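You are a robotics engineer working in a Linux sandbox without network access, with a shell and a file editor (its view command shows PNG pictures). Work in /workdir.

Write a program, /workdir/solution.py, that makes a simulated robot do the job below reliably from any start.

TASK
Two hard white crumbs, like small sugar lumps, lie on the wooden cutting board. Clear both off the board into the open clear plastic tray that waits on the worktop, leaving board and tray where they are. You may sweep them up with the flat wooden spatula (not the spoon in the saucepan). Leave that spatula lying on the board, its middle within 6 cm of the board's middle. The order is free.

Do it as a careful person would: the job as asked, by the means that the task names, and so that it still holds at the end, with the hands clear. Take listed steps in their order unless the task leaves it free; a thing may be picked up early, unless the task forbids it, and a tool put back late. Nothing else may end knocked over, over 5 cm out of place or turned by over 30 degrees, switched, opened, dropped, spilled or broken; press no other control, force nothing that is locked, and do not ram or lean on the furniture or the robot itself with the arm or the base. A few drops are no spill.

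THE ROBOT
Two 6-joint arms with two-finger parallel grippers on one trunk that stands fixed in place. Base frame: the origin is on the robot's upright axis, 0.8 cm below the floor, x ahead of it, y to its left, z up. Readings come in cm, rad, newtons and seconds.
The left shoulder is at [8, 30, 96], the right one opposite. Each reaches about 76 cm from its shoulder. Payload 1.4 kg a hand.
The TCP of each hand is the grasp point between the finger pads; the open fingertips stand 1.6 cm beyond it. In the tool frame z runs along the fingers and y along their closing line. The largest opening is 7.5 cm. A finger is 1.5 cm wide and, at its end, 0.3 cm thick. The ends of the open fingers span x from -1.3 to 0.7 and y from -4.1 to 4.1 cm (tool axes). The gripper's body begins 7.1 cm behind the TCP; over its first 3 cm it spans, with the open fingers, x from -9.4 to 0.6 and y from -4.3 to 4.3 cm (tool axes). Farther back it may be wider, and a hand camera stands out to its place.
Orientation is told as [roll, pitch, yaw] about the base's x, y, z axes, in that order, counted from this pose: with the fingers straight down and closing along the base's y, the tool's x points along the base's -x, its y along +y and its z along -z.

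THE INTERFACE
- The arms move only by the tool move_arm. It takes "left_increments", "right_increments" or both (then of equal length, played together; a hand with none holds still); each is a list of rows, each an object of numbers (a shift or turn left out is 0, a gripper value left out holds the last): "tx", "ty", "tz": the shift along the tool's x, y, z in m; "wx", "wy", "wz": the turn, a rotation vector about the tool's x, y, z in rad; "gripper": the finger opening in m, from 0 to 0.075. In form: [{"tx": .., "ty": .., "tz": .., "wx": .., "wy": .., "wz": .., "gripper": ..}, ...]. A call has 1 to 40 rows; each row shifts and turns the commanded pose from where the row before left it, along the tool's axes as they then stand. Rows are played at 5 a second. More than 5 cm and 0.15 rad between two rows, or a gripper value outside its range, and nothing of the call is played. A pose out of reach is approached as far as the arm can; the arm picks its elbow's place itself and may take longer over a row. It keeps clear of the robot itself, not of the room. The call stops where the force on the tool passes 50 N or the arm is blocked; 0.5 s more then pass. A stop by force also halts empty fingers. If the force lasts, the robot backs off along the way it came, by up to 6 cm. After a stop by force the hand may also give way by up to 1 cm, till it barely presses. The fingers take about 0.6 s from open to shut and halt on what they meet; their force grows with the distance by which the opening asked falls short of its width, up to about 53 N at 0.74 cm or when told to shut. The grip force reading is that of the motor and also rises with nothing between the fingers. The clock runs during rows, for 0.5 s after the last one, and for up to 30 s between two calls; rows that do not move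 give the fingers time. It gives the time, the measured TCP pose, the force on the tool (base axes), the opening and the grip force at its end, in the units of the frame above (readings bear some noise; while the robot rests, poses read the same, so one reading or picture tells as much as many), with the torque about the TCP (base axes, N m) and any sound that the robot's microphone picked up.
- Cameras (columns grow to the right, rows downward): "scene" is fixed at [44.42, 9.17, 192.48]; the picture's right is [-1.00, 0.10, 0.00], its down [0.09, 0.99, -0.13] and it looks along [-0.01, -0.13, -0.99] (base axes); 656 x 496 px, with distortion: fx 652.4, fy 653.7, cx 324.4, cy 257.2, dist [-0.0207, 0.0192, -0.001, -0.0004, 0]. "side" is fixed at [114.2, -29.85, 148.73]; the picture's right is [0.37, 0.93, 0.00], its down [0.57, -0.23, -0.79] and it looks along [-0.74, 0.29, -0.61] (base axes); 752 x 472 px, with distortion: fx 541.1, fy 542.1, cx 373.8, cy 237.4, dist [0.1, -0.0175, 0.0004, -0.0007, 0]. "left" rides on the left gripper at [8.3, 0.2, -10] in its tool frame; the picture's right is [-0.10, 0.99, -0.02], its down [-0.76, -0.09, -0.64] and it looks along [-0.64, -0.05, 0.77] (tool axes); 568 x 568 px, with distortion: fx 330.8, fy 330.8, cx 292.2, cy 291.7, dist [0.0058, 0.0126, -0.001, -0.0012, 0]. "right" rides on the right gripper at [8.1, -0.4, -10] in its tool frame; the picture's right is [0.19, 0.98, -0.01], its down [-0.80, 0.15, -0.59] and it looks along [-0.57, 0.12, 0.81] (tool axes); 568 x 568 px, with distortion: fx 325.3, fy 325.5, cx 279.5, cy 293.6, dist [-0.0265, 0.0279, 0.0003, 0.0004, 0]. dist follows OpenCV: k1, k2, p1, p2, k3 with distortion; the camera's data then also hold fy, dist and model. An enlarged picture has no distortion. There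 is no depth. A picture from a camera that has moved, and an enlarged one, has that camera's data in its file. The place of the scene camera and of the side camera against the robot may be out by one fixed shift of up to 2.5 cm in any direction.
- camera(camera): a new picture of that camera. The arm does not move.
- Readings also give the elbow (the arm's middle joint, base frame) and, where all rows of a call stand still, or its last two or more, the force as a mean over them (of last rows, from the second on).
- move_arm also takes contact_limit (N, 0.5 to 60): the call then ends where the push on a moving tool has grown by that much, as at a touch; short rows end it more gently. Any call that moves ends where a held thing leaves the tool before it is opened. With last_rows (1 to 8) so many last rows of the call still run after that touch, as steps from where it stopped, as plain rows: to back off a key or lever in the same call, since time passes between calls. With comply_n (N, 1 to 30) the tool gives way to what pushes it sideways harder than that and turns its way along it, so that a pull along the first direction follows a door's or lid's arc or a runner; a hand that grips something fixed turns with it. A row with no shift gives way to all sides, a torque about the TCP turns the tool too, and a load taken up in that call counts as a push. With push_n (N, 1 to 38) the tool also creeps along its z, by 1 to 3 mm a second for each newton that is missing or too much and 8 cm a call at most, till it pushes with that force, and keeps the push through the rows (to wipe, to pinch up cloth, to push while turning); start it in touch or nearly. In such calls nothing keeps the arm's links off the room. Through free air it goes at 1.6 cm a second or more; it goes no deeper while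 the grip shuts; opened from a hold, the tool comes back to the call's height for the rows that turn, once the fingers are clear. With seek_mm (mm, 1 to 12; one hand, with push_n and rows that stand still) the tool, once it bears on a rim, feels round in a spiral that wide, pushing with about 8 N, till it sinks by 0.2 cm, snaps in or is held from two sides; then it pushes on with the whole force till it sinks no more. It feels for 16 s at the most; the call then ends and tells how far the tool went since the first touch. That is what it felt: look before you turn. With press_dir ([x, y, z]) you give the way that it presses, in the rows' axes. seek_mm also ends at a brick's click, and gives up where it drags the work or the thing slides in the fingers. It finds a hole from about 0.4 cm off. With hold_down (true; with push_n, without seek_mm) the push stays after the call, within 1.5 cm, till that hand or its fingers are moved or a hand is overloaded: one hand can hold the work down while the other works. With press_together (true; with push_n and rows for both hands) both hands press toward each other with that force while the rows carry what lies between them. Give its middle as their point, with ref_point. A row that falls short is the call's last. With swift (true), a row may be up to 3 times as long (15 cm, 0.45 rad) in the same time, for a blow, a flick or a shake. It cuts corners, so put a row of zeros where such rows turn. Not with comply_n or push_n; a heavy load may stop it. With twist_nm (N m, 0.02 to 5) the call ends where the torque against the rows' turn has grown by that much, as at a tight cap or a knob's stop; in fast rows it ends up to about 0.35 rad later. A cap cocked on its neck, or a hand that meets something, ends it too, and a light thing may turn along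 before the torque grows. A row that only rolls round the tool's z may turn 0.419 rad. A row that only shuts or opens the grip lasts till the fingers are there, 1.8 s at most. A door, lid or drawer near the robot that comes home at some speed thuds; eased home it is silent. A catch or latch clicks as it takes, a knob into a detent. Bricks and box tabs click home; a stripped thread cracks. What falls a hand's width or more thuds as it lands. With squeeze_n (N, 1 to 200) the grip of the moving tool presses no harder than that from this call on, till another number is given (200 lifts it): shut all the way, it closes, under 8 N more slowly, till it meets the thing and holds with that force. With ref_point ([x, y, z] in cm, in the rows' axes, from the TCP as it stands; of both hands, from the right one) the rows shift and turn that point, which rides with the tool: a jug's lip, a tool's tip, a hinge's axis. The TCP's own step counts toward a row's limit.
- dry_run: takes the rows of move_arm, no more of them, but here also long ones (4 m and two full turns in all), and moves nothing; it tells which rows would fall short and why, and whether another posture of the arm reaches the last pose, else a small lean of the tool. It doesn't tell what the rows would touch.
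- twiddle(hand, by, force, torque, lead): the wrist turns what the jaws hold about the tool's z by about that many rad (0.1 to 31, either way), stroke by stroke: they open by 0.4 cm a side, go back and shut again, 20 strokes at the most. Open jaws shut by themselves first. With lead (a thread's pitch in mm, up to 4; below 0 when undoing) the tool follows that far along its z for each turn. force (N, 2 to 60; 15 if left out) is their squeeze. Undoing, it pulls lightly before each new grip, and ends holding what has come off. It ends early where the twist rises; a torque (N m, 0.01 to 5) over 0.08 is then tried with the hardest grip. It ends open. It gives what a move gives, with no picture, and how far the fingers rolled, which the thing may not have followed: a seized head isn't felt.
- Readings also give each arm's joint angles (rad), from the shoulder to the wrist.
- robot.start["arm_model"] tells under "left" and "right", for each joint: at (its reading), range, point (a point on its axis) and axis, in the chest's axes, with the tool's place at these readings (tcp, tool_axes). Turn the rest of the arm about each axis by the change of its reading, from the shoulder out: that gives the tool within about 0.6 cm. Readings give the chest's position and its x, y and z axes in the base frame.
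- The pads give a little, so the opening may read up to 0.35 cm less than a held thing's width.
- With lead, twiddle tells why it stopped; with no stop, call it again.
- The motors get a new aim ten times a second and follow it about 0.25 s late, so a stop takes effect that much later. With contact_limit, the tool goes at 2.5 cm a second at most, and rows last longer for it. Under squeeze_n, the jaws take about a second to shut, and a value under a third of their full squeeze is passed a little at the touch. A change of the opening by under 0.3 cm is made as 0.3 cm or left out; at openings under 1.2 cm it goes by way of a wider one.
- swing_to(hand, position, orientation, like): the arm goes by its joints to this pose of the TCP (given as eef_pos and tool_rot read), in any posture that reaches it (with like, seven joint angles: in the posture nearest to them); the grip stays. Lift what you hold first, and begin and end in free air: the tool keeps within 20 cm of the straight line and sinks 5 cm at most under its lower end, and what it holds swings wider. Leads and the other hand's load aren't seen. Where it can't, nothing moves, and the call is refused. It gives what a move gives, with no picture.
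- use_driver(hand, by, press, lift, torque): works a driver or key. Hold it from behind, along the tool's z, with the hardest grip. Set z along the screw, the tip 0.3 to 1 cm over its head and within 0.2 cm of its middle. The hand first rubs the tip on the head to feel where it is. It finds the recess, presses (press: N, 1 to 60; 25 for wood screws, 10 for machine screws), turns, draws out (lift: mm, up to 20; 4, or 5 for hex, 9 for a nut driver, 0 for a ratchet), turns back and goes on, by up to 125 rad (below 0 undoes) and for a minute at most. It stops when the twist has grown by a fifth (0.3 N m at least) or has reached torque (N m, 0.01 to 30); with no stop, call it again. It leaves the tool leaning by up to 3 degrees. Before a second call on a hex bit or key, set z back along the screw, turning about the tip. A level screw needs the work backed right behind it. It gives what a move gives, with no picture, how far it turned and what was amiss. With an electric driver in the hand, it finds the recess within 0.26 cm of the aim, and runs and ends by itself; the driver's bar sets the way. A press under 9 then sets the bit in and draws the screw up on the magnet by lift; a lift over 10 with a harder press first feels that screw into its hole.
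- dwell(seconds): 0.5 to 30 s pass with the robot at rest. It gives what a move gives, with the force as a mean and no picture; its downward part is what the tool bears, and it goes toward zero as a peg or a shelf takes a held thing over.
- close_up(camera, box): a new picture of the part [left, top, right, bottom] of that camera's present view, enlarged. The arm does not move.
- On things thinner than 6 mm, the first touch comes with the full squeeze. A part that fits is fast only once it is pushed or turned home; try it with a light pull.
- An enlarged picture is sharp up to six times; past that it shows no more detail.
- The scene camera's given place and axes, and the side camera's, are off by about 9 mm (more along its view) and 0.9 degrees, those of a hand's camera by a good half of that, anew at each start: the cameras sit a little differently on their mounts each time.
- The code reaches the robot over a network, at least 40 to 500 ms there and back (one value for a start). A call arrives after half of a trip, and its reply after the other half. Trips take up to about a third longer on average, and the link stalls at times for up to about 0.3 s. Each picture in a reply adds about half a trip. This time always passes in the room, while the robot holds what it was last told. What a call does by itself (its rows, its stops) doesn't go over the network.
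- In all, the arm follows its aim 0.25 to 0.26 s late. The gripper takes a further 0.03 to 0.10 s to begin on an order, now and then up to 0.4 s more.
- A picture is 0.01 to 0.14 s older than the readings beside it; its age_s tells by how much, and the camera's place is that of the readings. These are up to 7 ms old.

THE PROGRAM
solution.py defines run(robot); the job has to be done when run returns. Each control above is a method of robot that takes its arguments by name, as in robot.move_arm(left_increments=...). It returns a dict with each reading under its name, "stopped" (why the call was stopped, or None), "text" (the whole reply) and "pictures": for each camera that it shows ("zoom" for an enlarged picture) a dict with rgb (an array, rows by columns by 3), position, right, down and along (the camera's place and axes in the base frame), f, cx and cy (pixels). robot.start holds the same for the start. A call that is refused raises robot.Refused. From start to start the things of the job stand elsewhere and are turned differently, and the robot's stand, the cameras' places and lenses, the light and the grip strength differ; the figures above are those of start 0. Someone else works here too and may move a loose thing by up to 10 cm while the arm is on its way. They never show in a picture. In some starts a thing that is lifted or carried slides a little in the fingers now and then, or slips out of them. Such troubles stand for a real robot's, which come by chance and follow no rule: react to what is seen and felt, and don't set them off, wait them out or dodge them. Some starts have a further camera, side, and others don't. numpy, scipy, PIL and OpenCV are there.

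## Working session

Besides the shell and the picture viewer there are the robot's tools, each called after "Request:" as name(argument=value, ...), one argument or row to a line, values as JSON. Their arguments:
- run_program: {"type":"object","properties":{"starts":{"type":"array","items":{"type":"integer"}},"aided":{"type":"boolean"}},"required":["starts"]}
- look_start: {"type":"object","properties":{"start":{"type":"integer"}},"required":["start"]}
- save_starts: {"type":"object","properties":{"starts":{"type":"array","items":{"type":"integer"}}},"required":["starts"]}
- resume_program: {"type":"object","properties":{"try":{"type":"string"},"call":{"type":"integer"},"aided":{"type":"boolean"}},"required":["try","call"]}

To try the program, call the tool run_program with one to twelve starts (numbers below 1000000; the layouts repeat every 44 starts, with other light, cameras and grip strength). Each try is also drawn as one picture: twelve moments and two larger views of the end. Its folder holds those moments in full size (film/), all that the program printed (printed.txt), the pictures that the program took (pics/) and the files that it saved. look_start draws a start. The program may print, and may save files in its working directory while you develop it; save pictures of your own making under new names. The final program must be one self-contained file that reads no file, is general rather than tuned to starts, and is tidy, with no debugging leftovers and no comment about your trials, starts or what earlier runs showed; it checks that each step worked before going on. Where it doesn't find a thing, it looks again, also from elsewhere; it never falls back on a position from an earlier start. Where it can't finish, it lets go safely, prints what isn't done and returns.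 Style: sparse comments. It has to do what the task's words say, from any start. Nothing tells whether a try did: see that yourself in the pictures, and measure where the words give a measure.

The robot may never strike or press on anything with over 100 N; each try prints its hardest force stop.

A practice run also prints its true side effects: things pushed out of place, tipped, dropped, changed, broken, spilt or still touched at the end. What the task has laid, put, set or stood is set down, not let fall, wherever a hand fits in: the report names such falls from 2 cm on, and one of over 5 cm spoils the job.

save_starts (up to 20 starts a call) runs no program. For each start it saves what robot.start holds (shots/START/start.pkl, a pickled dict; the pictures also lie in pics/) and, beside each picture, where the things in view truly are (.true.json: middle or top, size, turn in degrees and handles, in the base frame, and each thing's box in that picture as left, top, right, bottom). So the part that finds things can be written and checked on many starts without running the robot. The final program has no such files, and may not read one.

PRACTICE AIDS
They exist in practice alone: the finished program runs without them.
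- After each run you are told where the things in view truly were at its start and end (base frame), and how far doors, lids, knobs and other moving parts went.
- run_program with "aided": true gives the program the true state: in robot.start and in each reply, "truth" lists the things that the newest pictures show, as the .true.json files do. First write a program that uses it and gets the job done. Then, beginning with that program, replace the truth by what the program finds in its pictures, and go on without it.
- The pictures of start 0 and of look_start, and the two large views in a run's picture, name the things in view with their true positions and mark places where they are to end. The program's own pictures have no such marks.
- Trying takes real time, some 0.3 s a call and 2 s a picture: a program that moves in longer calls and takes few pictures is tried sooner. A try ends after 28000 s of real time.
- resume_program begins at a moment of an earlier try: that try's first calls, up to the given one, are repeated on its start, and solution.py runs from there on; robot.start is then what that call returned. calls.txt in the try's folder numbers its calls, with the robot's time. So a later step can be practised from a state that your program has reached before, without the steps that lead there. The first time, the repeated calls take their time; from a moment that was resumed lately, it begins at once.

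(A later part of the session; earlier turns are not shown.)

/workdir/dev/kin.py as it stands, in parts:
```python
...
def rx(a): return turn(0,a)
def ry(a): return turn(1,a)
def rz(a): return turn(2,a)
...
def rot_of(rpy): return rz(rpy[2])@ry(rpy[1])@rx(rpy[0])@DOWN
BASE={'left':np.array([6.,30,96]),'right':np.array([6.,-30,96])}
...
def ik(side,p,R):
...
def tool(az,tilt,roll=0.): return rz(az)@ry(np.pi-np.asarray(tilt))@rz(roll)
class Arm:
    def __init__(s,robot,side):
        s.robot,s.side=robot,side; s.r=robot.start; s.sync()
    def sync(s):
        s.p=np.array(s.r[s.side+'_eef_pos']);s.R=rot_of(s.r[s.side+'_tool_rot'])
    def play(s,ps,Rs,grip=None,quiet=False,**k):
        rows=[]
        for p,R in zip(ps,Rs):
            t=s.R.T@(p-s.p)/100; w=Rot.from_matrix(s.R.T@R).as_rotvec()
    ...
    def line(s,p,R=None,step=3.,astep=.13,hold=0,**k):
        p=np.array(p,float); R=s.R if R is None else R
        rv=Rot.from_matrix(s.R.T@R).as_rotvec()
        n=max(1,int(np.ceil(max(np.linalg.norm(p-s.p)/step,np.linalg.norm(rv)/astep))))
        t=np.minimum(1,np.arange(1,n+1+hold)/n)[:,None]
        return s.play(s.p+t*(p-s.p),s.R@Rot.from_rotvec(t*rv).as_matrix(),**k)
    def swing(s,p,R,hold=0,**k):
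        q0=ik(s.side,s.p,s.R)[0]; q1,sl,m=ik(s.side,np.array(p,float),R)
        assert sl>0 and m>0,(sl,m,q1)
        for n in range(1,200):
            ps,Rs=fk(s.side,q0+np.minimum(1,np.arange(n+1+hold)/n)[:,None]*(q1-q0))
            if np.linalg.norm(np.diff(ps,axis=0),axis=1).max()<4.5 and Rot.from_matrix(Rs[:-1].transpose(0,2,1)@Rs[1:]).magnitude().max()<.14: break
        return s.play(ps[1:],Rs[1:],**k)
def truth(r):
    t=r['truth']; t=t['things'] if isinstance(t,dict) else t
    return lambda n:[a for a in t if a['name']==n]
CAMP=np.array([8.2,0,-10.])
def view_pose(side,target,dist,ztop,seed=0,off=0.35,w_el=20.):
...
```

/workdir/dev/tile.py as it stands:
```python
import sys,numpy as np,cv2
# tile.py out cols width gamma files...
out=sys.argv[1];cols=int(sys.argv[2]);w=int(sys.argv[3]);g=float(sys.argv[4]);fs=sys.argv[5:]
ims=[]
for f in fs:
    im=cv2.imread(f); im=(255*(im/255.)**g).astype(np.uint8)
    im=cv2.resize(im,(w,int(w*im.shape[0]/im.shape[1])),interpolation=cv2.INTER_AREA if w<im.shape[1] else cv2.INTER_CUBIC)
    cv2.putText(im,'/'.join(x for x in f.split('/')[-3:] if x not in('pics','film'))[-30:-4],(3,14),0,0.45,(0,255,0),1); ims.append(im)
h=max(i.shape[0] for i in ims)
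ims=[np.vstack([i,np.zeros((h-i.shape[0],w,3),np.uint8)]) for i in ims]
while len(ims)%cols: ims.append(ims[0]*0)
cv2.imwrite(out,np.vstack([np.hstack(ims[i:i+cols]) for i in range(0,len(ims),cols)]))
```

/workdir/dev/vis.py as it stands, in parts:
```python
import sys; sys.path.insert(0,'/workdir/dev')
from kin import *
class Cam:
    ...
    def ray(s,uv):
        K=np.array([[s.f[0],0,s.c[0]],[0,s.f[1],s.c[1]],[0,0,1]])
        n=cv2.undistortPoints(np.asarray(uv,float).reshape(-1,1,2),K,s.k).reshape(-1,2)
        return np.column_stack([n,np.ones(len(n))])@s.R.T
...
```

View /workdir/dev/v.png

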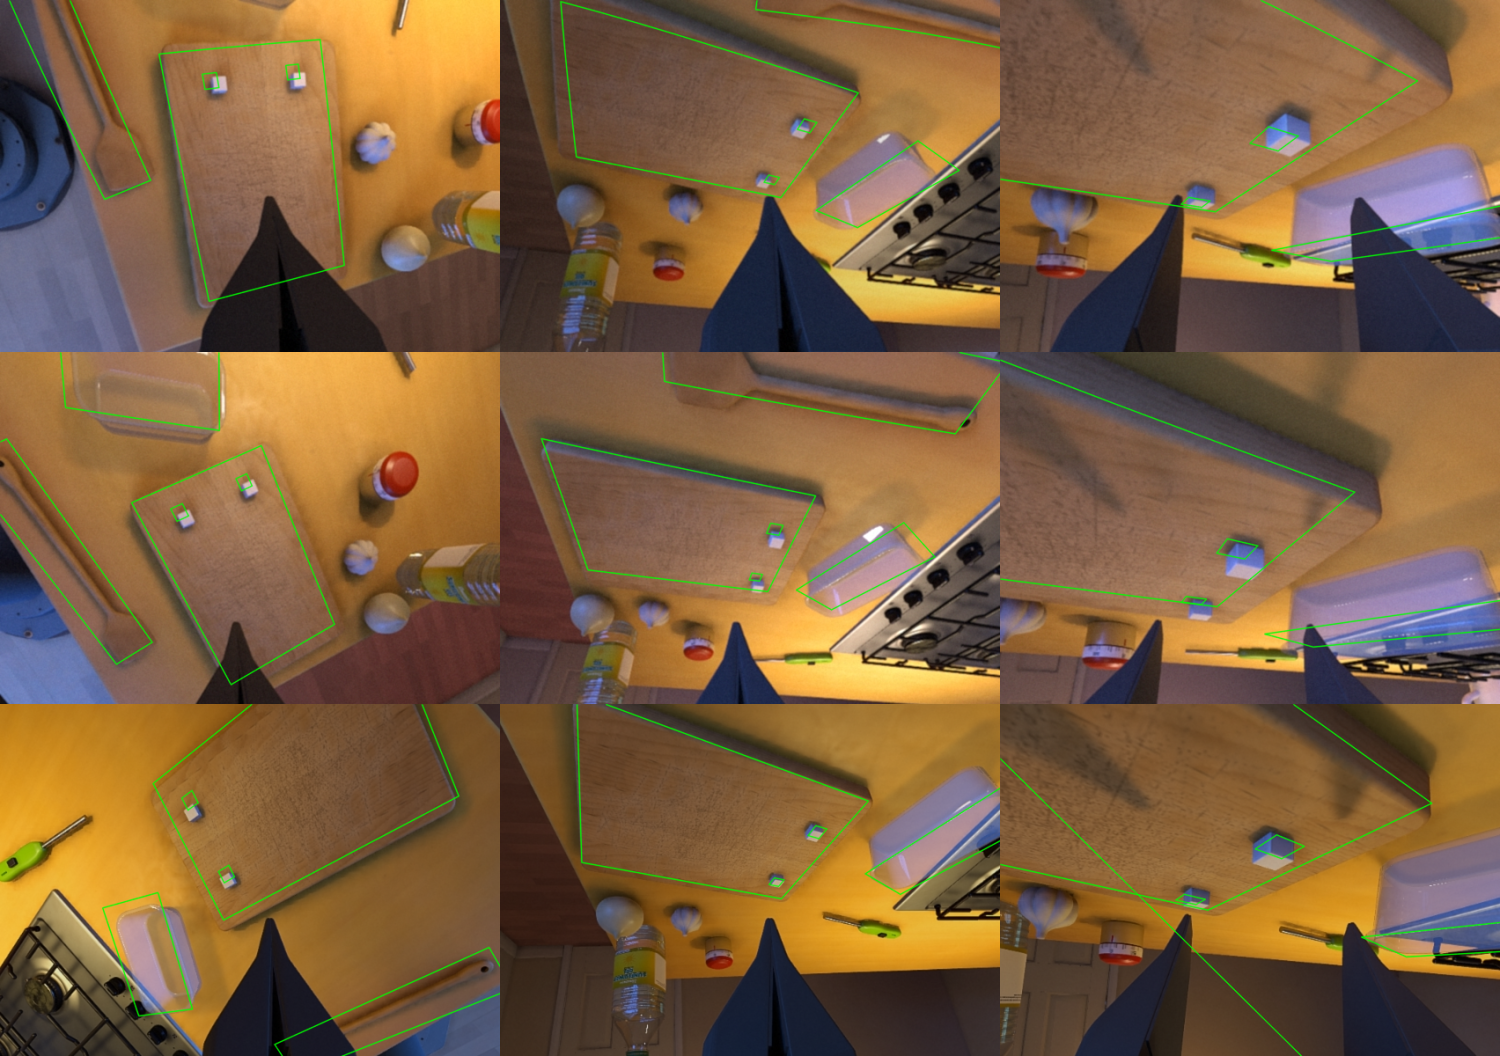

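```bash
cd /workdir; python3 - <<'E'
import sys; sys.path.insert(0,'/workdir/dev')
from vis import *
np.set_printoptions(suppress=True,precision=2)
for n in [10,11,12]:
    s,log=pickle.load(open(f'/workdir/runs/005_start{n}/log.pkl','rb')); T=truth(s)
    print(T('wooden board'))
    c0=Cam(log[1]['pictures']['right']); g0=cv2.cvtColor(c0.rgb,cv2.COLOR_RGB2GRAY)
    m=np.zeros_like(g0); m[:215]=1; m[:400,:180]=1; m[:330,450:]=1
    pts=cv2.goodFeaturesToTrack(g0,300,.02,6,mask=m)
    Rt=rot_of(log[1]['right_tool_rot'])
    print('cam in tool',(c0.pos-log[1]['right_eef_pos'])@Rt)
    for k in range(2,10):
        c=Cam(log[k]['pictures']['right']); g=cv2.cvtColor(c.rgb,cv2.COLOR_RGB2GRAY)
        p1,st,_=cv2.calcOpticalFlowPyrLK(g0,g,pts,None,winSize=(21,21),maxLevel=3)
        a=c0.ray(pts[st[:,0]>0]);b=c.ray(p1[st[:,0]>0]); a/=np.linalg.norm(a,axis=1)[:,None]; b/=np.linalg.norm(b,axis=1)[:,None]
        t=np.clip((T('board')[0]['top'][2]-c0.pos[2])/np.minimum(a[:,2],-.01),0,70); a=c0.pos+a*t[:,None]-c.pos; a/=np.linalg.norm(a,axis=1)[:,None]
        w=np.ones(len(a))
        for it in range(5):
            r,_=Rot.align_vectors(a,b,w); e=np.linalg.norm(a-r.apply(b),axis=1); w=1/(1+(e/.002)**2)
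        print(n,['J1','J4','J5','J6'][(k-2)//2],'+-'[k%2],np.degrees(r.as_rotvec()@Rt),np.median(e)*330)
E
```

```text
[{'name': 'wooden board', 'centre': [58.1, -21.6, 84.2], 'size': [29.8, 20.5, 2.0], 'yaw': -96.0, 'tilt': 0, 'foot_top_z': [83.2, 85.2]}]Traceback (most recent call last):
  File "<stdin>", line 10, in <module>
KeyError: 'right_tool_rot'
```

```bash
cd /workdir; python3 - <<'E'
import sys; sys.path.insert(0,'/workdir/dev')
from vis import *
np.set_printoptions(suppress=True,precision=2)
for n in [10,11,12]:
    s,log=pickle.load(open(f'/workdir/runs/005_start{n}/log.pkl','rb')); T=truth(s)
    print(list(log[1]),T('wooden board')[0]['size'],T('board')[0]['size'])
    c0=Cam(log[1]['pictures']['right']); g0=cv2.cvtColor(c0.rgb,cv2.COLOR_RGB2GRAY)
    m=np.zeros_like(g0); m[:215]=1; m[:400,:180]=1; m[:330,450:]=1
    pts=cv2.goodFeaturesToTrack(g0,300,.02,6,mask=m)
    Rt=c0.R@Cam(s['pictures']['right']).R.T@rot_of(s['right_tool_rot'])
    for k in range(2,10):
        c=Cam(log[k]['pictures']['right']); g=cv2.cvtColor(c.rgb,cv2.COLOR_RGB2GRAY)
        p1,st,_=cv2.calcOpticalFlowPyrLK(g0,g,pts,None,winSize=(21,21),maxLevel=3)
        a=c0.ray(pts[st[:,0]>0]);b=c.ray(p1[st[:,0]>0]); a/=np.linalg.norm(a,axis=1)[:,None]; b/=np.linalg.norm(b,axis=1)[:,None]
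        t=np.clip((T('board')[0]['top'][2]-c0.pos[2])/np.minimum(a[:,2],-.01),0,70); a=c0.pos+a*t[:,None]-c.pos; a/=np.linalg.norm(a,axis=1)[:,None]
        w=np.ones(len(a))
        for it in range(5):
            r,_=Rot.align_vectors(a,b,w); e=np.linalg.norm(a-r.apply(b),axis=1); w=1/(1+(e/.002)**2)
        print(n,['J1','J4','J5','J6'][(k-2)//2],'+-'[k%2],np.degrees(r.as_rotvec()@Rt),(np.median(e)*330).round(2))
import glob
L=[]
for f in glob.glob('/workdir/shots/*/start.pkl'):
    s=pickle.load(open(f,'rb'))
    for side in ['left','right']:
        c=Cam(s['pictures'][side]); R=rot_of(s[side+'_tool_rot'])
        L.append([*((c.pos-s[side+'_eef_pos'])@R),*(c.R[:,2]@R),(c.R[:,0]@R)[0],c.f[0],len(s['pictures']),c.rgb.shape[0]])
L=np.array(L);print(L.min(0),L.mean(0),L.max(0),sep='\n')
E
```

```text
['stopped', 'text', 'taken', 'truth', 'pictures'] [29.8, 20.5, 2.0] [27.4, 18.4]
10 J1 + [-0.1   0.03 -0.35] 0.3
10 J1 - [ 0.02  0.02 -0.12] 0.13
10 J4 + [-0.    0.03 -0.1 ] 0.23
10 J4 - [-0.    0.04 -0.18] 0.17
10 J5 + [-0.01  0.01 -0.2 ] 0.27
10 J5 - [-0.09 -0.   -0.27] 0.18
10 J6 + [-0.    0.02 -0.09] 0.21
10 J6 - [-0.05  0.04 -0.13] 0.25
['stopped', 'text', 'taken', 'truth', 'pictures'] [30.0, 20.6, 2.1] [27.6, 18.6]
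11 J1 + [-0.16 -0.02 -0.39] 0.13
11 J1 - [ 0.05 -0.01 -0.06] 0.18
11 J4 + [ 0.06 -0.01 -0.07] 0.15
11 J4 - [ 0.03 -0.01 -0.1 ] 0.11
11 J5 + [ 0.08  0.02 -0.1 ] 0.2
11 J5 - [ 0.01  0.02 -0.07] 0.11
11 J6 + [ 0.01  0.02 -0.05] 0.2
11 J6 - [ 0.01  0.03 -0.09] 0.2
['stopped', 'text', 'taken', 'truth', 'pictures'] [29.8, 20.5, 2.1] [27.5, 18.5]
12 J1 + [ 0.01 -0.03  0.11] 0.09
12 J1 - [ 0.08 -0.02  0.26] 0.12
12 J4 + [ 0.08 -0.02  0.27] 0.2
12 J4 - [ 0.08 -0.05  0.26] 0.14
12 J5 + [ 0.07 -0.02  0.13] 0.14
12 J5 - [ 0.   -0.04  0.21] 0.15
12 J6 + [-0.01 -0.04  0.14] 0.12
12 J6 - [ 0.02 -0.05  0.09] 0.1
[  7.49  -1.46 -10.65  -0.68  -0.13   0.73  -0.2  311.     4.   568.  ]
[  8.22  -0.02 -10.24  -0.61   0.     0.79  -0.   362.78   4.   568.  ]
[  8.93   1.41  -9.8   -0.54   0.13   0.84   0.19 416.1    4.   568.  ]
```

```bash
cd /workdir; sed -i "s/^class Arm:/def print(*a):\n    with open('log.txt','a') as f: f.write(' '.join(map(str,a))+'\\\\n')\nclass Arm:/" dev/kin.py; sed -i 's/^from kin import \*/from kin import *\nfrom builtins import print/' dev/vis.py; cat dev/kin.py > solution.py; cat >> solution.py <<'E'
def run(robot):
    T=truth(robot.start); log=[]; s=robot.start
    b=np.array(T('board')[0]['top']); a=Arm(robot,'right')
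    def snap(box=None,cam='right'):
        r=robot.camera(camera=cam) if box is None else robot.close_up(camera=cam,box=box)
        log.append(r); pickle.dump((robot.start,log),open('log.pkl','wb'))
    def zoom(c,half):
        for cam in ['scene','side']:
            k=s['pictures'][cam]; d=c-k['position']; z=d@k['along']
            u=k['cx']+k['f']*(d@k['right'])/z; v=k['cy']+k['f']*(d@k['down'])/z; h=k['f']*half/z
            H,W=k['rgb'].shape[:2]
            snap([int(max(0,u-h)),int(max(0,v-h*.75)),int(min(W,u+h)),int(min(H,v+h*.75))],cam)
    a.line(a.p+[-3,0,14],grip=0)
    sp=np.array(T('wooden spatula')[0]['centre']); tr=np.array(T('food box')[0]['centre'])
    zoom(sp,16); zoom(tr,11)
    for t in [sp,tr]:
        p,R,i=view_pose('right',t,30,b[2],w_el=60,off=.3); a.swing(p,R,hold=2); snap(); snap([100,0,468,280])
    c=np.array(min((c['centre'] for c in T('sugar cube')),key=lambda c:c[0])); az=np.radians(T('board')[0]['yaw']+90)
    a.swing(c+[0,0,12],tool(az,.6),grip=4.5,hold=2)
    a.line(c+[-1,0,4],hold=2); snap()
    a.line(c+[-1,0,2.2],hold=2)
    for i in range(8): a.line(a.p-[0,0,.35],hold=2)
    snap()
    a.line(a.p+[0,0,1.2],hold=2)
    r=a.line(a.p,grip=0,hold=3,squeeze_n=20); snap()
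    a.line(a.p+[0,0,6],hold=2); snap(); print(truth(log[-1])('sugar cube'))
    a.line(tr+[-2,0,7],tool(.5,.5),hold=2); snap();print(truth(log[-1])('sugar cube'))
    a.line(a.p,grip=3,hold=3); print(a.r['text'][-300:]); snap()
E
```

```text
(no output)
```

Request:
run_program(
  starts=[10],
  aided=true,
)

```text
start 10: the program ran to its end; ended at 50 s after 33 calls; force stops 0; side effects: none; picture: runs/006_start10/film.png
truly, at the start (base frame, cm): sugar cube middle [63.9, -11.9, 85.8], turned -96.0 degrees; food box middle [60.4, 1.4, 86.0], turned 160.0 degrees; sugar cube middle [54.6, -10.9, 85.8], turned -96.0 degrees; wooden spatula middle [41.5, -5.4, 83.7], turned -84.0 degrees; board top [58.1, -21.6, 85.2], turned -96.0 degrees; small burner cap middle [55.4, 29.4, 85.4], turned -91.0 degrees; small burner crown middle [55.4, 29.4, 84.6], turned -91.0 degrees; wooden board middle [58.1, -21.6, 84.2], turned -96.0 degrees; front right ring knob middle [55.0, 16.2, 84.8], turned to 0.0 degrees (shut 0.0, open 160.0); wooden spoon middle [55.2, 47.1, 95.5], turned 51.0 degrees; front left ring knob middle [60.5, 16.1, 84.8], turned to 0.0 degrees (shut 0.0, open 160.0); black saucepan middle [56.2, 45.0, 94.0], turned -87.0 degrees; cloth drawer middle [57.2, -20.0, 70.6], slid to 0.0 (shut 0.0, open 35.4); narrow pan support middle [66.2, 30.3, 85.4], turned -91.0 degrees; utensil drawer middle [57.6, 14.6, 70.7], slid to 0.0 (shut 0.0, open 35.4); back left ring knob middle [65.8, 16.1, 84.8], turned to 0.0 degrees (shut 0.0, open 160.0)
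truly, at the end (base frame, cm): sugar cube middle [63.9, -11.9, 85.8], turned -96.0 degrees; food box middle [60.4, 1.4, 86.0], turned 160.0 degrees; sugar cube middle [59.5, -4.2, 83.9], turned -155.0 degrees; wooden spatula middle [41.5, -5.4, 83.7], turned -84.0 degrees; board top [58.1, -21.6, 85.2], turned -96.0 degrees; small burner cap middle [55.4, 29.4, 85.4], turned -91.0 degrees; small burner crown middle [55.4, 29.4, 84.6], turned -91.0 degrees; wooden board middle [58.1, -21.6, 84.2], turned -96.0 degrees; front right ring knob middle [55.0, 16.2, 84.8], turned to 0.0 degrees (shut 0.0, open 160.0); front left ring knob middle [60.5, 16.1, 84.8], turned to 0.0 degrees (shut 0.0, open 160.0); back left ring knob middle [65.8, 16.1, 84.8], turned to 0.0 degrees (shut 0.0, open 160.0); wooden spoon middle [55.2, 47.1, 95.5], turned 51.0 degrees; back right ring knob middle [70.9, 16.0, 84.8], turned to 0.0 degrees (shut 0.0, open 160.0); garlic bulb middle [73.9, -20.9, 85.6], turned -64.0 degrees; black saucepan middle [56.2, 45.0, 94.0], turned -87.0 degrees; narrow pan support middle [66.2, 30.3, 85.4], turned -91.0 degrees
truly, parts that move: front right ring knob turns from 0 (shut) to 160 (open) degrees: 0 at the start, 0 to 0 on the way, 0 at the end; front left ring knob turns from 0 (shut) to 160 (open) degrees: 0 at the start, 0 to 0 on the way, 0 at the end; cloth drawer slides from 0 (shut) to 354 (open) mm: 0 at the start, 0 to 0 on the way, 0 at the end; utensil drawer slides from 0 (shut) to 354 (open) mm: 0 at the start, 0 to 0 on the way, 0 at the end; back left ring knob turns from 0 (shut) to 160 (open) degrees: 0 at the start, 0 to 0 on the way, 0 at the end; cutlery drawer slides from 0 (shut) to 354 (open) mm: 0 at the start, 0 to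 0 on the way, 0 at the end; back right ring knob turns from 0 (shut) to 160 (open) degrees: 0 at the start, 0 to 0 on the way, 0 at the end
```

```bash
cd /workdir; D=$(ls -d runs/*_start10 | tail -1); cat $D/log.txt; ls $D/pics/*.png | xargs -n1 basename | tr '\n' ' '; F=($(ls $D/pics/*zoom.png)); python3 dev/tile.py dev/v.png 3 640 1 ${F[0]} ${F[1]} ${F[4]} ${F[2]} ${F[3]} ${F[5]}
```

```text
1.8 right cmd [ 36.8 -29.6 102.4] slack 6.6 dp [ 0.1  -0.09 -0.65] dq [-0.2  0.5  0.9 -0.8 -0.1 -0.3] F [6.4, 0.1, 2.7] M [-0.06, 0.03, -0.08] gap 0.0 
9.4 right cmd [ 37.2  -3.2 101.2] slack 6.2 dp [-0.19 -0.25  0.34] dq [-0.1 -0.6  0.1  0.5 -0.2  0.5] F [-1.5, -3.0, -2.2] M [0.03, 0.05, -0.03] gap 0.0 
12.7 right cmd [ 5.23e+01 -1.00e-01  1.03e+02] slack 1.6 dp [-0.28 -0.09  0.5 ] dq [ 0.2 -0.9  0.5  0.1  0.4  0.4] F [-2.9, -1.9, -0.4] M [-0.04, 0.01, -0.05] gap 0.0 
19.3 right cmd [ 54.6 -10.9  97.8] slack 3.6 dp [-0.19  0.16 -0.58] dq [ 0.2  0.7 -0.2  0.4 -0.1 -0.3] F [5.8, 2.7, 1.6] M [-0.02, 0.04, 0.03] gap 4.45 
21.1 right cmd [ 53.6 -10.9  89.8] slack 7.9 dp [ 0.06  0.08 -0.3 ] dq [-0.   0.8 -0.7  0.4 -0.3 -0.4] F [5.2, 1.9, 0.8] M [-0.01, 0.04, 0.06] gap 4.45 
23.3 right cmd [ 53.6 -10.9  88. ] slack 8.5 dp [0.11 0.11 0.43] dq [-0.  -0.1 -0.7  0.6 -0.3 -0.4] F [0.6, 1.3, 1.3] M [0.01, 0.03, 0.04] gap 4.45 
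24.8 right cmd [ 53.6 -10.9  87.6] slack 8.7 dp [0.05 0.09 0.49] dq [-0.  -0.3 -0.6  0.7 -0.3 -0.4] F [2.0, 0.7, 1.6] M [-0.01, 0.06, 0.09] gap 4.45 
26.3 right cmd [ 53.6 -10.9  87.3] slack 8.8 dp [0.1  0.16 0.69] dq [-0.  -0.6 -0.5  0.4 -0.3 -0.3] F [-0.2, 0.5, 1.7] M [0.0, 0.06, 0.08] gap 4.45 
27.8 right cmd [ 53.6 -10.9  87. ] slack 8.9 dp [0.05 0.11 0.72] dq [-0.  -0.7 -0.3  0.4 -0.3 -0.3] F [1.3, -0.1, 1.2] M [-0.01, 0.07, 0.05] gap 4.45 
29.3 right cmd [ 53.6 -10.9  86.6] slack 9.0 dp [0.07 0.11 0.81] dq [-0.  -0.8 -0.3  0.4 -0.3 -0.3] F [1.0, 0.1, 2.6] M [0.09, 0.05, 0.09] gap 4.45 
30.8 right cmd [ 53.6 -10.9  86.3] slack 9.1 dp [0.09 0.1  1.13] dq [-0.  -1.  -0.7  1.1 -0.3 -0.3] F [0.1, 0.5, 4.3] M [0.12, 0.05, 0.07] gap 4.45 
32.2 right cmd [ 53.6 -10.9  85.9] slack 9.2 dp [0.1  0.09 1.46] dq [-0.  -1.3 -1.   1.5 -0.3 -0.3] F [2.4, 0.5, 6.4] M [0.14, 0.16, 0.13] gap 4.45 
33.8 right cmd [ 53.6 -10.9  85.6] slack 9.3 dp [0.06 0.12 1.81] dq [-0.  -1.8 -1.1  1.8 -0.3 -0.3] F [1.9, 1.4, 8.3] M [0.18, 0.25, 0.11] gap 4.45 
35.2 right cmd [ 53.6 -10.9  85.2] slack 9.4 dp [0.08 0.11 2.13] dq [-0.  -1.9 -1.4  2.4 -0.3 -0.3] F [0.3, 0.4, 9.0] M [0.18, 0.14, 0.12] gap 4.45 
37.3 right cmd [ 53.6 -10.9  86.4] slack 9.1 dp [0.06 0.1  1.  ] dq [-0.  -1.2 -0.1  0.3 -0.3 -0.3] F [-4.1, -1.8, 3.3] M [0.09, 0.11, 0.09] gap 4.45 
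41.2 right cmd [ 53.6 -10.9  86.4] slack 9.1 dp [0.3  0.17 0.97] dq [-0.1 -1.  -0.  -0.4 -0.4  0. ] F [-1.9, -1.8, 2.1] M [0.06, -0.05, -0.01] gap 1.4 
43.5 right cmd [ 53.6 -10.9  92.4] slack 6.9 dp [-0.15 -0.01 -1.36] dq [-0.1  1.4  0.5 -0.5 -0.4 -0. ] F [1.2, -0.7, -2.2] M [0.07, -0.02, 0.01] gap 1.4 
[{'name': 'sugar cube', 'centre': [63.9, -11.9, 85.8], 'size': [1.5, 1.5, 1.1], 'yaw': -96.0, 'tilt': 0, 'foot_top_z': [85.2, 86.3]}, {'name': 'sugar cube', 'centre': [54.1, -11.4, 89.3], 'size': [1.5, 1.5, 1.1], 'yaw': -93.0, 'tilt': 3, 'foot_top_z': [88.7, 89.9]}]
45.8 right cmd [58.4  1.4 93. ] slack -3.6 dp [-1.18 -3.96  0.54] dq [-1.8 -5.1  6.9 -4.4  5.2  7.8] F [-7.5, -4.5, -1.4] M [0.04, -0.09, -0.05] gap 1.4 
[{'name': 'sugar cube', 'centre': [63.9, -11.9, 85.8], 'size': [1.5, 1.5, 1.1], 'yaw': -96.0, 'tilt': 0, 'foot_top_z': [85.2, 86.3]}, {'name': 'sugar cube', 'centre': [57.6, -3.1, 91.6], 'size': [1.5, 1.5, 1.1], 'yaw': -70.0, 'tilt': 4, 'foot_top_z': [91.0, 92.2]}]
48.8 right cmd [58.4  1.4 93. ] slack -3.6 dp [-1.22 -4.04  0.68] dq [-1.9 -5.2  6.6 -4.   5.2  7.8] F [0.4, -1.1, -0.1] M [0.01, 0.03, 0.02] gap 3.0 
finger_gap: 3.0
right_gripper_force: 0.0
right_joint angles: [0.51, 1.105, 0.0, 0.356, 1.136, 1.682, 0.173]
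right_elbow: [28.27, -17.5, 107.8]
right joints allow a turn about the tool's z of: [0.0, 0.0]
chest position: [-0.0, 0.0, 96.0]
chest axes: [[1.0, 0.0, 0.0], [0.0, 1.0, 0.0], [0.0, 0.0, 1.0]]
000_left.png 000_right.png 000_scene.png 000_side.png 002_zoom.png 003_zoom.png 004_zoom.png 005_zoom.png 008_right.png 009_zoom.png 011_right.png 012_zoom.png 016_right.png 028_right.png 032_right.png 035_right.png 037_right.png 040_right.png 
```

View /workdir/dev/v.png

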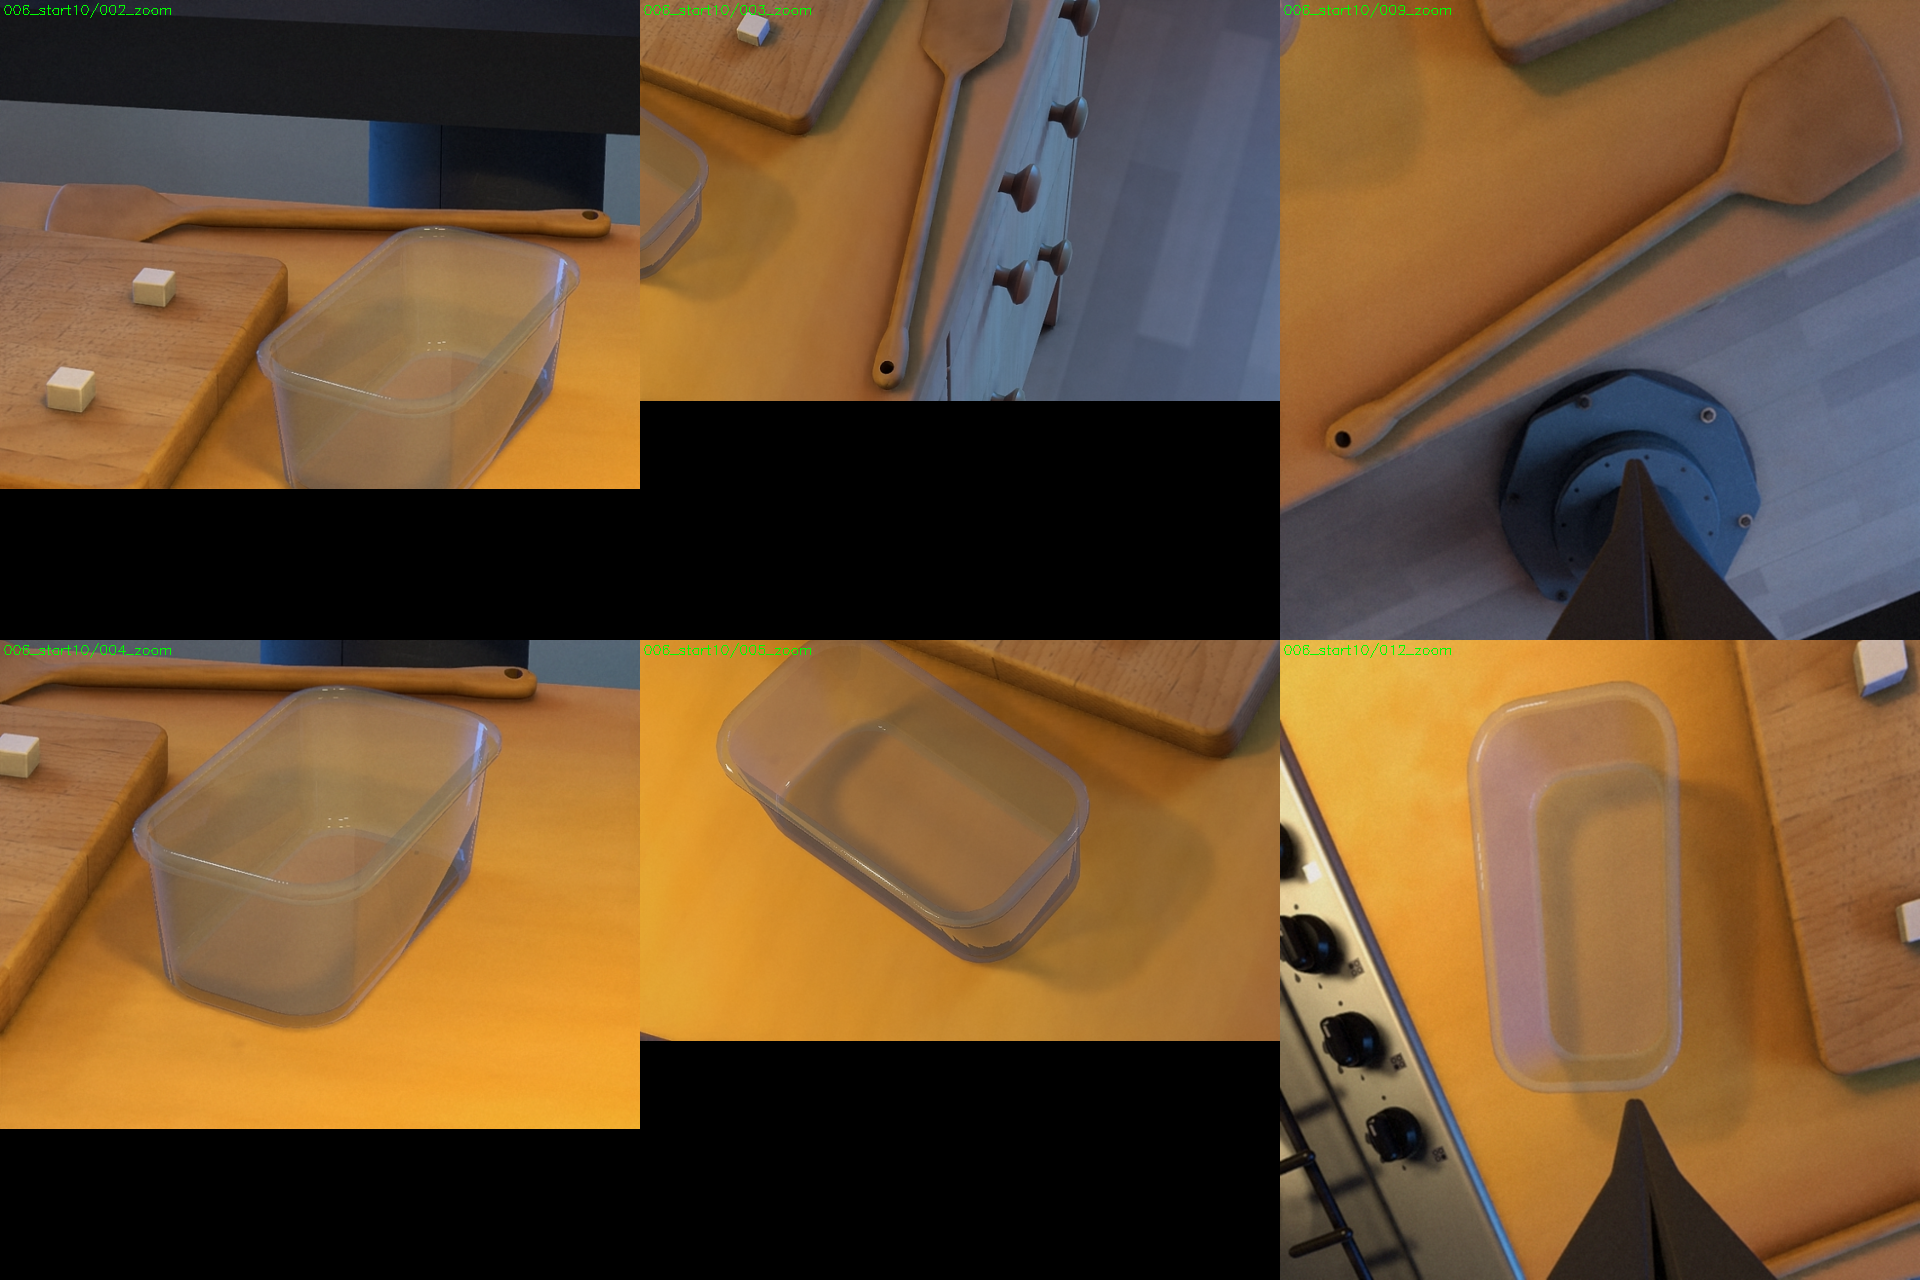

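```bash
cd /workdir; cat > dev/lay.py <<'E'
import json,glob,numpy as np
def layout(i):
    th={}
    for f in glob.glob(f'/workdir/shots/{i%44}/pics/*.true.json'):
        for t in json.load(open(f))['things']: th[(t['name'],tuple(t.get('centre',t.get('top'))))]=t
    return lambda n:[t for k,t in th.items() if k[0]==n]
E
cat > dev/study.py <<'E'
from vis import *
from lay import *
np.set_printoptions(suppress=True,precision=1,linewidth=200)
D=np.radians
def hand_pts(g):
    P=[]
    for z,x0,x1,t in [(1.6,-.9,.5,.3),(-.6,-2.8,.7,.8),(-2.6,-4.8,.9,1.6),(-4.6,-9.2,1.,2.8)]:
        for x in (x0,x1):
            for s in (-1,1): P.append((x,s*(g/2+t),z,0))
    for x in (-9.4,-4,1):
        for y in (-4.4,0,4.4): P+= [(x,y,-5.6,0)]
    P+=[(9.,0,-11.1,1.6),(5,0,-11.3,.7),(1.5,0,-11.3,.7),(-4.4,0,-11,3),(-4.4,0,-17,3.3)]
    return np.array(P)
def boxd(P,c,yaw,half,top):
    q=(P[...,:2]-c[:2])@rz(yaw)[:2,:2]; d=np.concatenate([np.abs(q)-half,P[...,2:]-top],-1)
    return np.linalg.norm(np.maximum(d,0),axis=-1)+np.minimum(d.max(-1),0)
class W:
    def __init__(s,i):
        T=layout(i); b=T('board')[0]; s.b=np.array(b['top']); s.byaw=D(b['yaw']); s.bh=np.array(b['size'])*[1.087,1.11]/2
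        t=T('food box')[0]; s.t=np.array(t['centre']); s.tyaw=D(t['yaw']); s.th=np.array(t['size'][:2])/2; s.z,s.rim=t['foot_top_z']
        p=T('wooden spatula')[0]; s.s=np.array(p['centre']); s.syaw=D(p['yaw']); s.L=p['size'][0]
        s.cubes=[np.array(c['centre']) for c in T('sugar cube')]
    def clear(s,p,R,g,hollow=False):
        H=hand_pts(g); P=p[:,None]+H[:,:3]@R.transpose(0,2,1)
        d=np.minimum(P[...,2]-s.z,boxd(P,s.b,s.byaw,s.bh,s.b[2]))-H[:,3]
        d[:,:4]+=1; d[:,4:8]+=.4
        t=boxd(P,s.t,s.tyaw,s.th,s.rim)
        if hollow:
            q=np.abs((P[...,:2]-s.t[:2])@rz(s.tyaw)[:2,:2]); ins=(s.th-.7-q).min(-1)
            t=np.where(ins>0,np.hypot(ins,np.maximum(P[...,2]-s.rim,0)),t)
        return np.minimum(d,t-H[:,3]-.3).min(1)
    def onboard(s,P,m): return (np.abs((P[...,:2]-s.b[:2])@rz(s.byaw)[:2,:2])<s.bh-m).all(-1)
def ok(side,p,R):
    q,sl,m=ik(side,p,R); return (sl>.8)&(m>.05)
def tiph(R,g=1.5): return -(hand_pts(g)[:4,:3]@R.transpose(0,2,1))[...,2].min(1)
def pinch(w,side,c):
    az=np.arctan2(*(c-BASE[side])[1::-1]); y,t=[a.ravel() for a in np.meshgrid(az+D(np.arange(-60,61,10)),D(np.arange(0,60,2.5)))]
    R=tool(y,t); p=c-R@[0,0,1.]; p[:,2]=w.b[2]+tiph(R)
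    k=ok(side,p,R)&ok(side,p+[0,0,1],R); return k.any() and (w.clear(p[k],R[k],4)>.6).any()
rng=np.random.default_rng(0)
def drop(w,side,N=60000):
    az=np.arctan2(*(w.t-BASE[side])[1::-1])
    c=np.c_[rng.uniform(-1,1,(N,2))*(w.th-3),rng.uniform(.8,9,N)]@rz(w.tyaw).T+[*w.t[:2],w.z]
    R=tool(az+rng.normal(0,.4,N),rng.uniform(0,1.45,N),rng.uniform(-2.2,2.2,N)); p=c-R@[0,0,1.]
    k=np.where(ok(side,p,R))[0]; k=k[w.clear(p[k],R[k],2.6,True)>.7]
    return (c[k,2].min()-w.z-.8).round(1) if len(k) else None
def grips(w,side):
    s,d,t=[a.ravel() for a in np.meshgrid(np.arange(4,.67*w.L,2),[0,np.pi],D(np.arange(-15,50,5)))]
    Rg=tool(d,t); pg=np.c_[s-w.L/2,0*s,0*s]-Rg@[0,0,1.]; pg[:,2]=tiph(Rg)-.55
    R=rz(w.syaw)@Rg; p=w.s+pg@rz(w.syaw).T
    k=ok(side,p,R)&ok(side,p+[0,0,3],R)&(w.clear(p,R,4)>.6)
    return pg[k],Rg[k],np.c_[s,d,np.degrees(t)][k]
def place(w,side,G,N=40000):
    if not len(G[0]): return None
    i=rng.integers(len(G[0]),size=N); o=np.c_[rng.normal(0,3,(N,2)),np.full(N,.55)]; S=rz(rng.uniform(-np.pi,np.pi,N))
    p=w.b+o+(S@G[0][i,:,None])[...,0]; R=S@G[1][i]
    k=np.where(ok(side,p+[0,0,1.5],R))[0]; k=k[w.clear(p[k],R[k],3)>.5]
    return np.linalg.norm(o[k,:2],axis=1).min().round(1) if len(k) else None
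def rake(w,side,G,c,goals,kind,N=200000):
    if not len(G[0]) or not len(goals): return 0
    i=rng.integers(len(G[0]),size=N); g=goals[rng.integers(len(goals),size=N)]; d=g-c; dirn=np.arctan2(d[:,1],d[:,0]); u=d/np.linalg.norm(d,axis=1)[:,None]
    sg=rng.choice([-1,1],N); o=np.ones(N)
    if kind=='hook': ang=D(rng.uniform(50,85,N)); rho=0*o; at=np.c_[o*.19*w.L,sg*1.4,0*o]; lift=0*o
    if kind=='flat': ang=D(rng.uniform(80,100,N)); rho=0*o; at=np.c_[o*(4-w.L/2),sg*1.4,0*o]; lift=0*o
    if kind=='rollh': ang=D(rng.uniform(80,100,N)); rho=rng.uniform(0,1.2,N); at=np.c_[o*(4-w.L/2),sg*1.4,0*o]; lift=.3*o
    if kind=='rollb': ang=D(rng.uniform(75,95,N)); rho=rng.uniform(0,1.4,N); at=np.c_[o*.4*w.L,sg*(.8+2.8*np.cos(rho)),0*o]; lift=2.3*np.sin(rho)
    yaw=dirn-sg*(np.pi-ang); S0=rz(yaw); S=S0@rx(-sg*rho)
    rel=(S@G[0][i,:,None]-S0@at[:,:,None])[...,0]; rel[:,2]+=lift; R=S@G[1][i]
    p0=c-2.5*u+rel; p1=g+rel
    k=np.where(ok(side,p0+[0,0,1.5],R)&ok(side,p1,R))[0]
    k=k[(w.clear(p0[k],R[k],1.1)>.5)&(w.clear(p1[k],R[k],1.1)>.5)]
    return len(k)
if __name__=='__main__':
  for i in range(44):
    w=W(i); dr={s:drop(w,s) for s in BASE}; G={s:grips(w,s) for s in BASE}
    out=f"{i} drop {dr['left']} {dr['right']} place {place(w,'left',G['left'])} {place(w,'right',G['right'])}"
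    arms=[s for s in BASE if dr[s] is not None]
    for c in w.cubes:
        pk=[s for s in BASE if pinch(w,s,c)]
        out+=' | '+''.join(s[0] for s in pk)
        if not set(pk)&set(arms):
            gs=np.array([[x,y,0] for x in np.arange(-16,17,2) for y in np.arange(-11,12,1.)])@rz(w.byaw).T+[*w.b[:2],c[2]]; gs=gs[w.onboard(gs,1.8)]
            direct=np.array([g for g in gs if any(pinch(w,s,g) for s in arms)]); anyg=np.array([g for g in gs if any(pinch(w,s,g) for s in BASE)])
            out+=f' goals {len(direct)}/{len(anyg)}'
            for s in BASE: out+=f' {s[0]}:'+','.join(f'{rake(w,s,G[s],c,anyg,k)}' for k in ['hook','flat','rollh','rollb'])
    print(out,flush=True)
E
cd dev; time python3 study.py
```

```text
0 drop 2.5 5.6 place 4.7 0.1 | r | lr
1 drop 1.3 3.6 place 0.2 0.0 | lr | lr
2 drop 3.6 None place 0.2 None |  goals 78/84 l:468,0,0,2583 r:0,0,0,0 | l
3 drop 2.0 None place 0.3 None | l | l
4 drop 3.8 4.2 place 8.4 0.1 |  goals 206/206 l:0,0,0,567 r:0,2705,17790,8969 | r
5 drop 3.4 3.5 place None 5.4 |  goals 155/155 l:0,0,0,0 r:0,0,168,624 | r
6 drop 3.4 6.8 place 0.5 0.1 |  goals 188/188 l:0,4618,3463,357 r:3626,0,392,30147 | lr
7 drop 2.9 3.3 place 1.8 0.0 | r | lr
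8 drop 2.5 2.0 place 6.7 0.1 | r | lr
9 drop 5.6 None place None None |  goals 11/122 l:0,0,13310,0 r:0,0,0,0 |  goals 11/122 l:0,27073,20659,109 r:0,0,0,0
10 drop 2.3 2.8 place 0.3 0.1 | r | lr
11 drop 2.4 1.7 place 0.4 0.0 | r | lr
12 drop 2.8 2.6 place None 0.0 | r | r
13 drop None 3.8 place None 0.1 | r | r
14 drop 2.0 3.3 place 0.1 0.1 | lr | lr
15 drop 4.3 None place 0.1 0.1 | l | lr
16 drop 2.5 None place 0.4 0.2 |  goals 143/145 l:0,2,719,2466 r:0,0,0,3696 | l
17 drop 1.6 None place 0.1 None | l | l
18 drop 1.5 3.2 place 0.6 0.0 | r | lr
19 drop 4.5 4.8 place 3.4 0.1 | r | lr
20 drop 3.1 2.7 place None 0.0 | r | r
21 drop 3.5 5.7 place None 0.3 |  goals 203/203 l:0,0,0,0 r:0,706,11651,5775 | r
22 drop 1.8 None place 0.3 None |  goals 160/160 l:4022,0,681,6445 r:0,0,0,0 | l
23 drop 4.3 4.6 place None 0.0 | r | lr
24 drop 3.4 4.6 place None 0.7 |  goals 152/152 l:0,0,0,0 r:0,5,2505,250 | r
25 drop 2.8 5.8 place 0.1 0.0 | lr | lr
26 drop 4.0 5.4 place 5.5 0.0 | r | lr
27 drop 1.4 1.9 place 4.9 0.0 | r | lr
28 drop None 6.0 place None 0.1 |  goals 224/224 l:0,0,0,0 r:0,297,11313,1466 | r
29 drop 2.3 None place 0.0 None | l | l
30 drop 4.4 None place None 0.0 |  goals 46/190 l:0,10899,14595,6 r:5047,0,1483,39434 | lr
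31 drop 1.8 None place 0.1 None | l | l
32 drop 2.7 5.2 place 10.2 0.1 |  goals 181/181 l:0,9,13,0 r:946,0,32,11811 | lr
33 drop 1.3 5.0 place 0.2 0.0 | l | lr
34 drop 1.7 5.7 place 0.1 0.1 | r | lr
35 drop 7.6 None place None 0.1 |  goals 52/146 l:0,0,0,75 r:91,0,0,22979 | l
36 drop 3.8 3.5 place 0.1 0.1 | r | lr
37 drop 1.5 2.7 place 1.2 0.1 | r | lr
38 drop 1.8 4.1 place 10.2 0.1 |  goals 253/253 l:0,502,1322,0 r:6176,0,3439,29076 | lr
39 drop 3.6 None place None 7.6 |  goals 43/77 l:0,0,0,0 r:0,0,1412,0 | l
40 drop 2.8 5.8 place 0.1 0.0 | l | lr
41 drop 2.5 2.9 place 7.2 0.1 |  goals 188/188 l:0,0,0,1 r:5578,0,740,16336 | lr
42 drop 1.5 3.5 place 0.1 0.0 | lr | lr
43 drop None 2.6 place None 0.0 | r | r
real	1m6.226s
user	1m7.380s
sys	0m6.528s
```

```bash
cd /workdir; cat > dev/collect.py <<'E'
from scipy.spatial import ConvexHull
D=np.radians
def corners(c,size,yaw): return np.array([[x,y,0] for x in(-.5,.5) for y in (-.5,.5)])*[size[0],size[1],0]@rz(D(yaw)).T+c
def run(robot):
    T=truth(robot.start); log=[]; s=robot.start; rng=np.random.default_rng(1)
    B=T('board')[0]; b=np.array(B['top']); S=T('wooden spatula')[0]; F=T('food box')[0]
    sp=np.array(S['centre']); tr=np.array(F['centre']); cs=[np.array(c['centre']) for c in T('sugar cube')]
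    arms={k:Arm(robot,k) for k in BASE}
    def snap(tag,cam,box=None):
        r=robot.camera(camera=cam) if box is None else robot.close_up(camera=cam,box=box)
        log.append(dict(tag=tag,cam=cam,pic=list(r['pictures'].values())[0],read=arms[cam].r if cam in arms else None,truth=r['truth']))
    def zoom(tag,c,half):
        for cam in ['scene','side']:
            k=s['pictures'][cam]; d=c-k['position']; z=d@k['along']
            u=k['cx']+k['f']*(d@k['right'])/z; v=k['cy']+k['f']*(d@k['down'])/z; h=k['f']*half/z
            H,W=k['rgb'].shape[:2]
            try: snap(tag,cam,[int(max(0,u-h)),int(max(0,v-h*.75)),int(min(W,u+h)),int(min(H,v+h*.75))])
            except robot.Refused as e: print(e)
    def rest(a,az): 
        a.swing(BASE[a.side]+rz(az)@[20,0,18],tool(az,.1),quiet=True)
    home={}
    for a in arms.values():
        az=home[a.side]=ik(a.side,a.p,a.R)[0][0]
        a.line(np.r_[(BASE[a.side]+rz(az)@[22,0,0])[:2],max(a.p[2],100)],grip=0,quiet=True); rest(a,az)
    snap('full','scene'); snap('full','side')
    zoom('board',b,21); zoom('tray',tr,14); zoom('spat',sp,19)
    pts=np.vstack([corners(b,np.array(B['size'])*1.1,B['yaw']),corners(sp,S['size'],S['yaw']),corners(tr,F['size'],F['yaw'])])
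    H=np.array([[0,0,1.6],[-9.4,4.4,-5],[-9.4,-4.4,-5],[1,4.4,-5],[1,-4.4,-5],[10.5,0,-11],[-4.4,0,-24]])
    for side,a in arms.items():
        if np.linalg.norm(b-BASE[side])>90: continue
        eq=ConvexHull(np.vstack([pts,BASE[side]])[:,:2]).equations
        az0=np.arctan2(*(b-BASE[side])[1::-1]); rest(a,az0)
        mid=(cs[0]+cs[1])/2
        for tag,t,dist,sg,wel in [('board',b,38,1,25),('tray',(mid+tr)/2,36,1,25),('spat',(2*sp+b)/3,38,1,25),('spat',(2*sp+b)/3,38,0,5),('cubes',mid,30,0,3),('cubes',mid,22,0,0),('spat',(2*sp+b)/3,38,-1,25),('tray',(mid+tr)/2,36,-1,25),('board',b,38,-1,25)]:
            N=60000; az=np.arctan2(*(t-BASE[side])[1::-1])
            el=rng.uniform(0,1.2,N); d=dist*rng.uniform(.8,1.4,N)
            L=tool(az+rng.uniform(-1.6,1.6,N),el,rng.uniform(-2.6,2.6,N)); R=L@ry(.36)
            p=t-L[:,:,2]*d[:,None]-R@CAMP; q,sl,m=ik(side,p,R)
            P=p[:,None]+H@R.transpose(0,2,1); out=(P[...,:2]@eq[:,:2].T+eq[:,2]).max(-1)
            ok=(sl>1)&(m>.1)&(P[...,2].min(1)>b[2]+9)&((out<6)|(P[...,2]>b[2]+24)).all(1)&((q[:,5]*sg>1) if sg else (abs(q[:,5])<.6))
            cost=wel*el+.7*np.abs(d-dist)+3*np.abs(q[:,4])+1e3*~ok; i=cost.argmin()
            if not ok[i]: continue
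            a.swing(p[i],R[i],hold=2); snap(tag,side)
        rest(a,az0); a.line(a.p,grip=7.5,quiet=True); snap('open',side); rest(a,home[side])
    if abs(b[0]-58.1)<.1:
        a=arms['right']; c=min(cs,key=lambda c:c[0]); az=D(B['yaw']+90)
        a.swing(c+[0,0,12],tool(az,.6),grip=4.5,hold=2); a.line(c+[-.7,0,.6],hold=2,step=1.5); a.line(a.p,grip=0,hold=3,squeeze_n=20)
        a.line(a.p+[0,0,10]); a.swing(tr+[-1.5,0,8],tool(.5,1.0),hold=2); a.line(a.p,grip=3,hold=3); print(a.r['text']); snap('end','right')
    pickle.dump((s,log),open('log.pkl','wb'))
E
cat dev/kin.py dev/collect.py > solution.py
```

```text
(no output)
```

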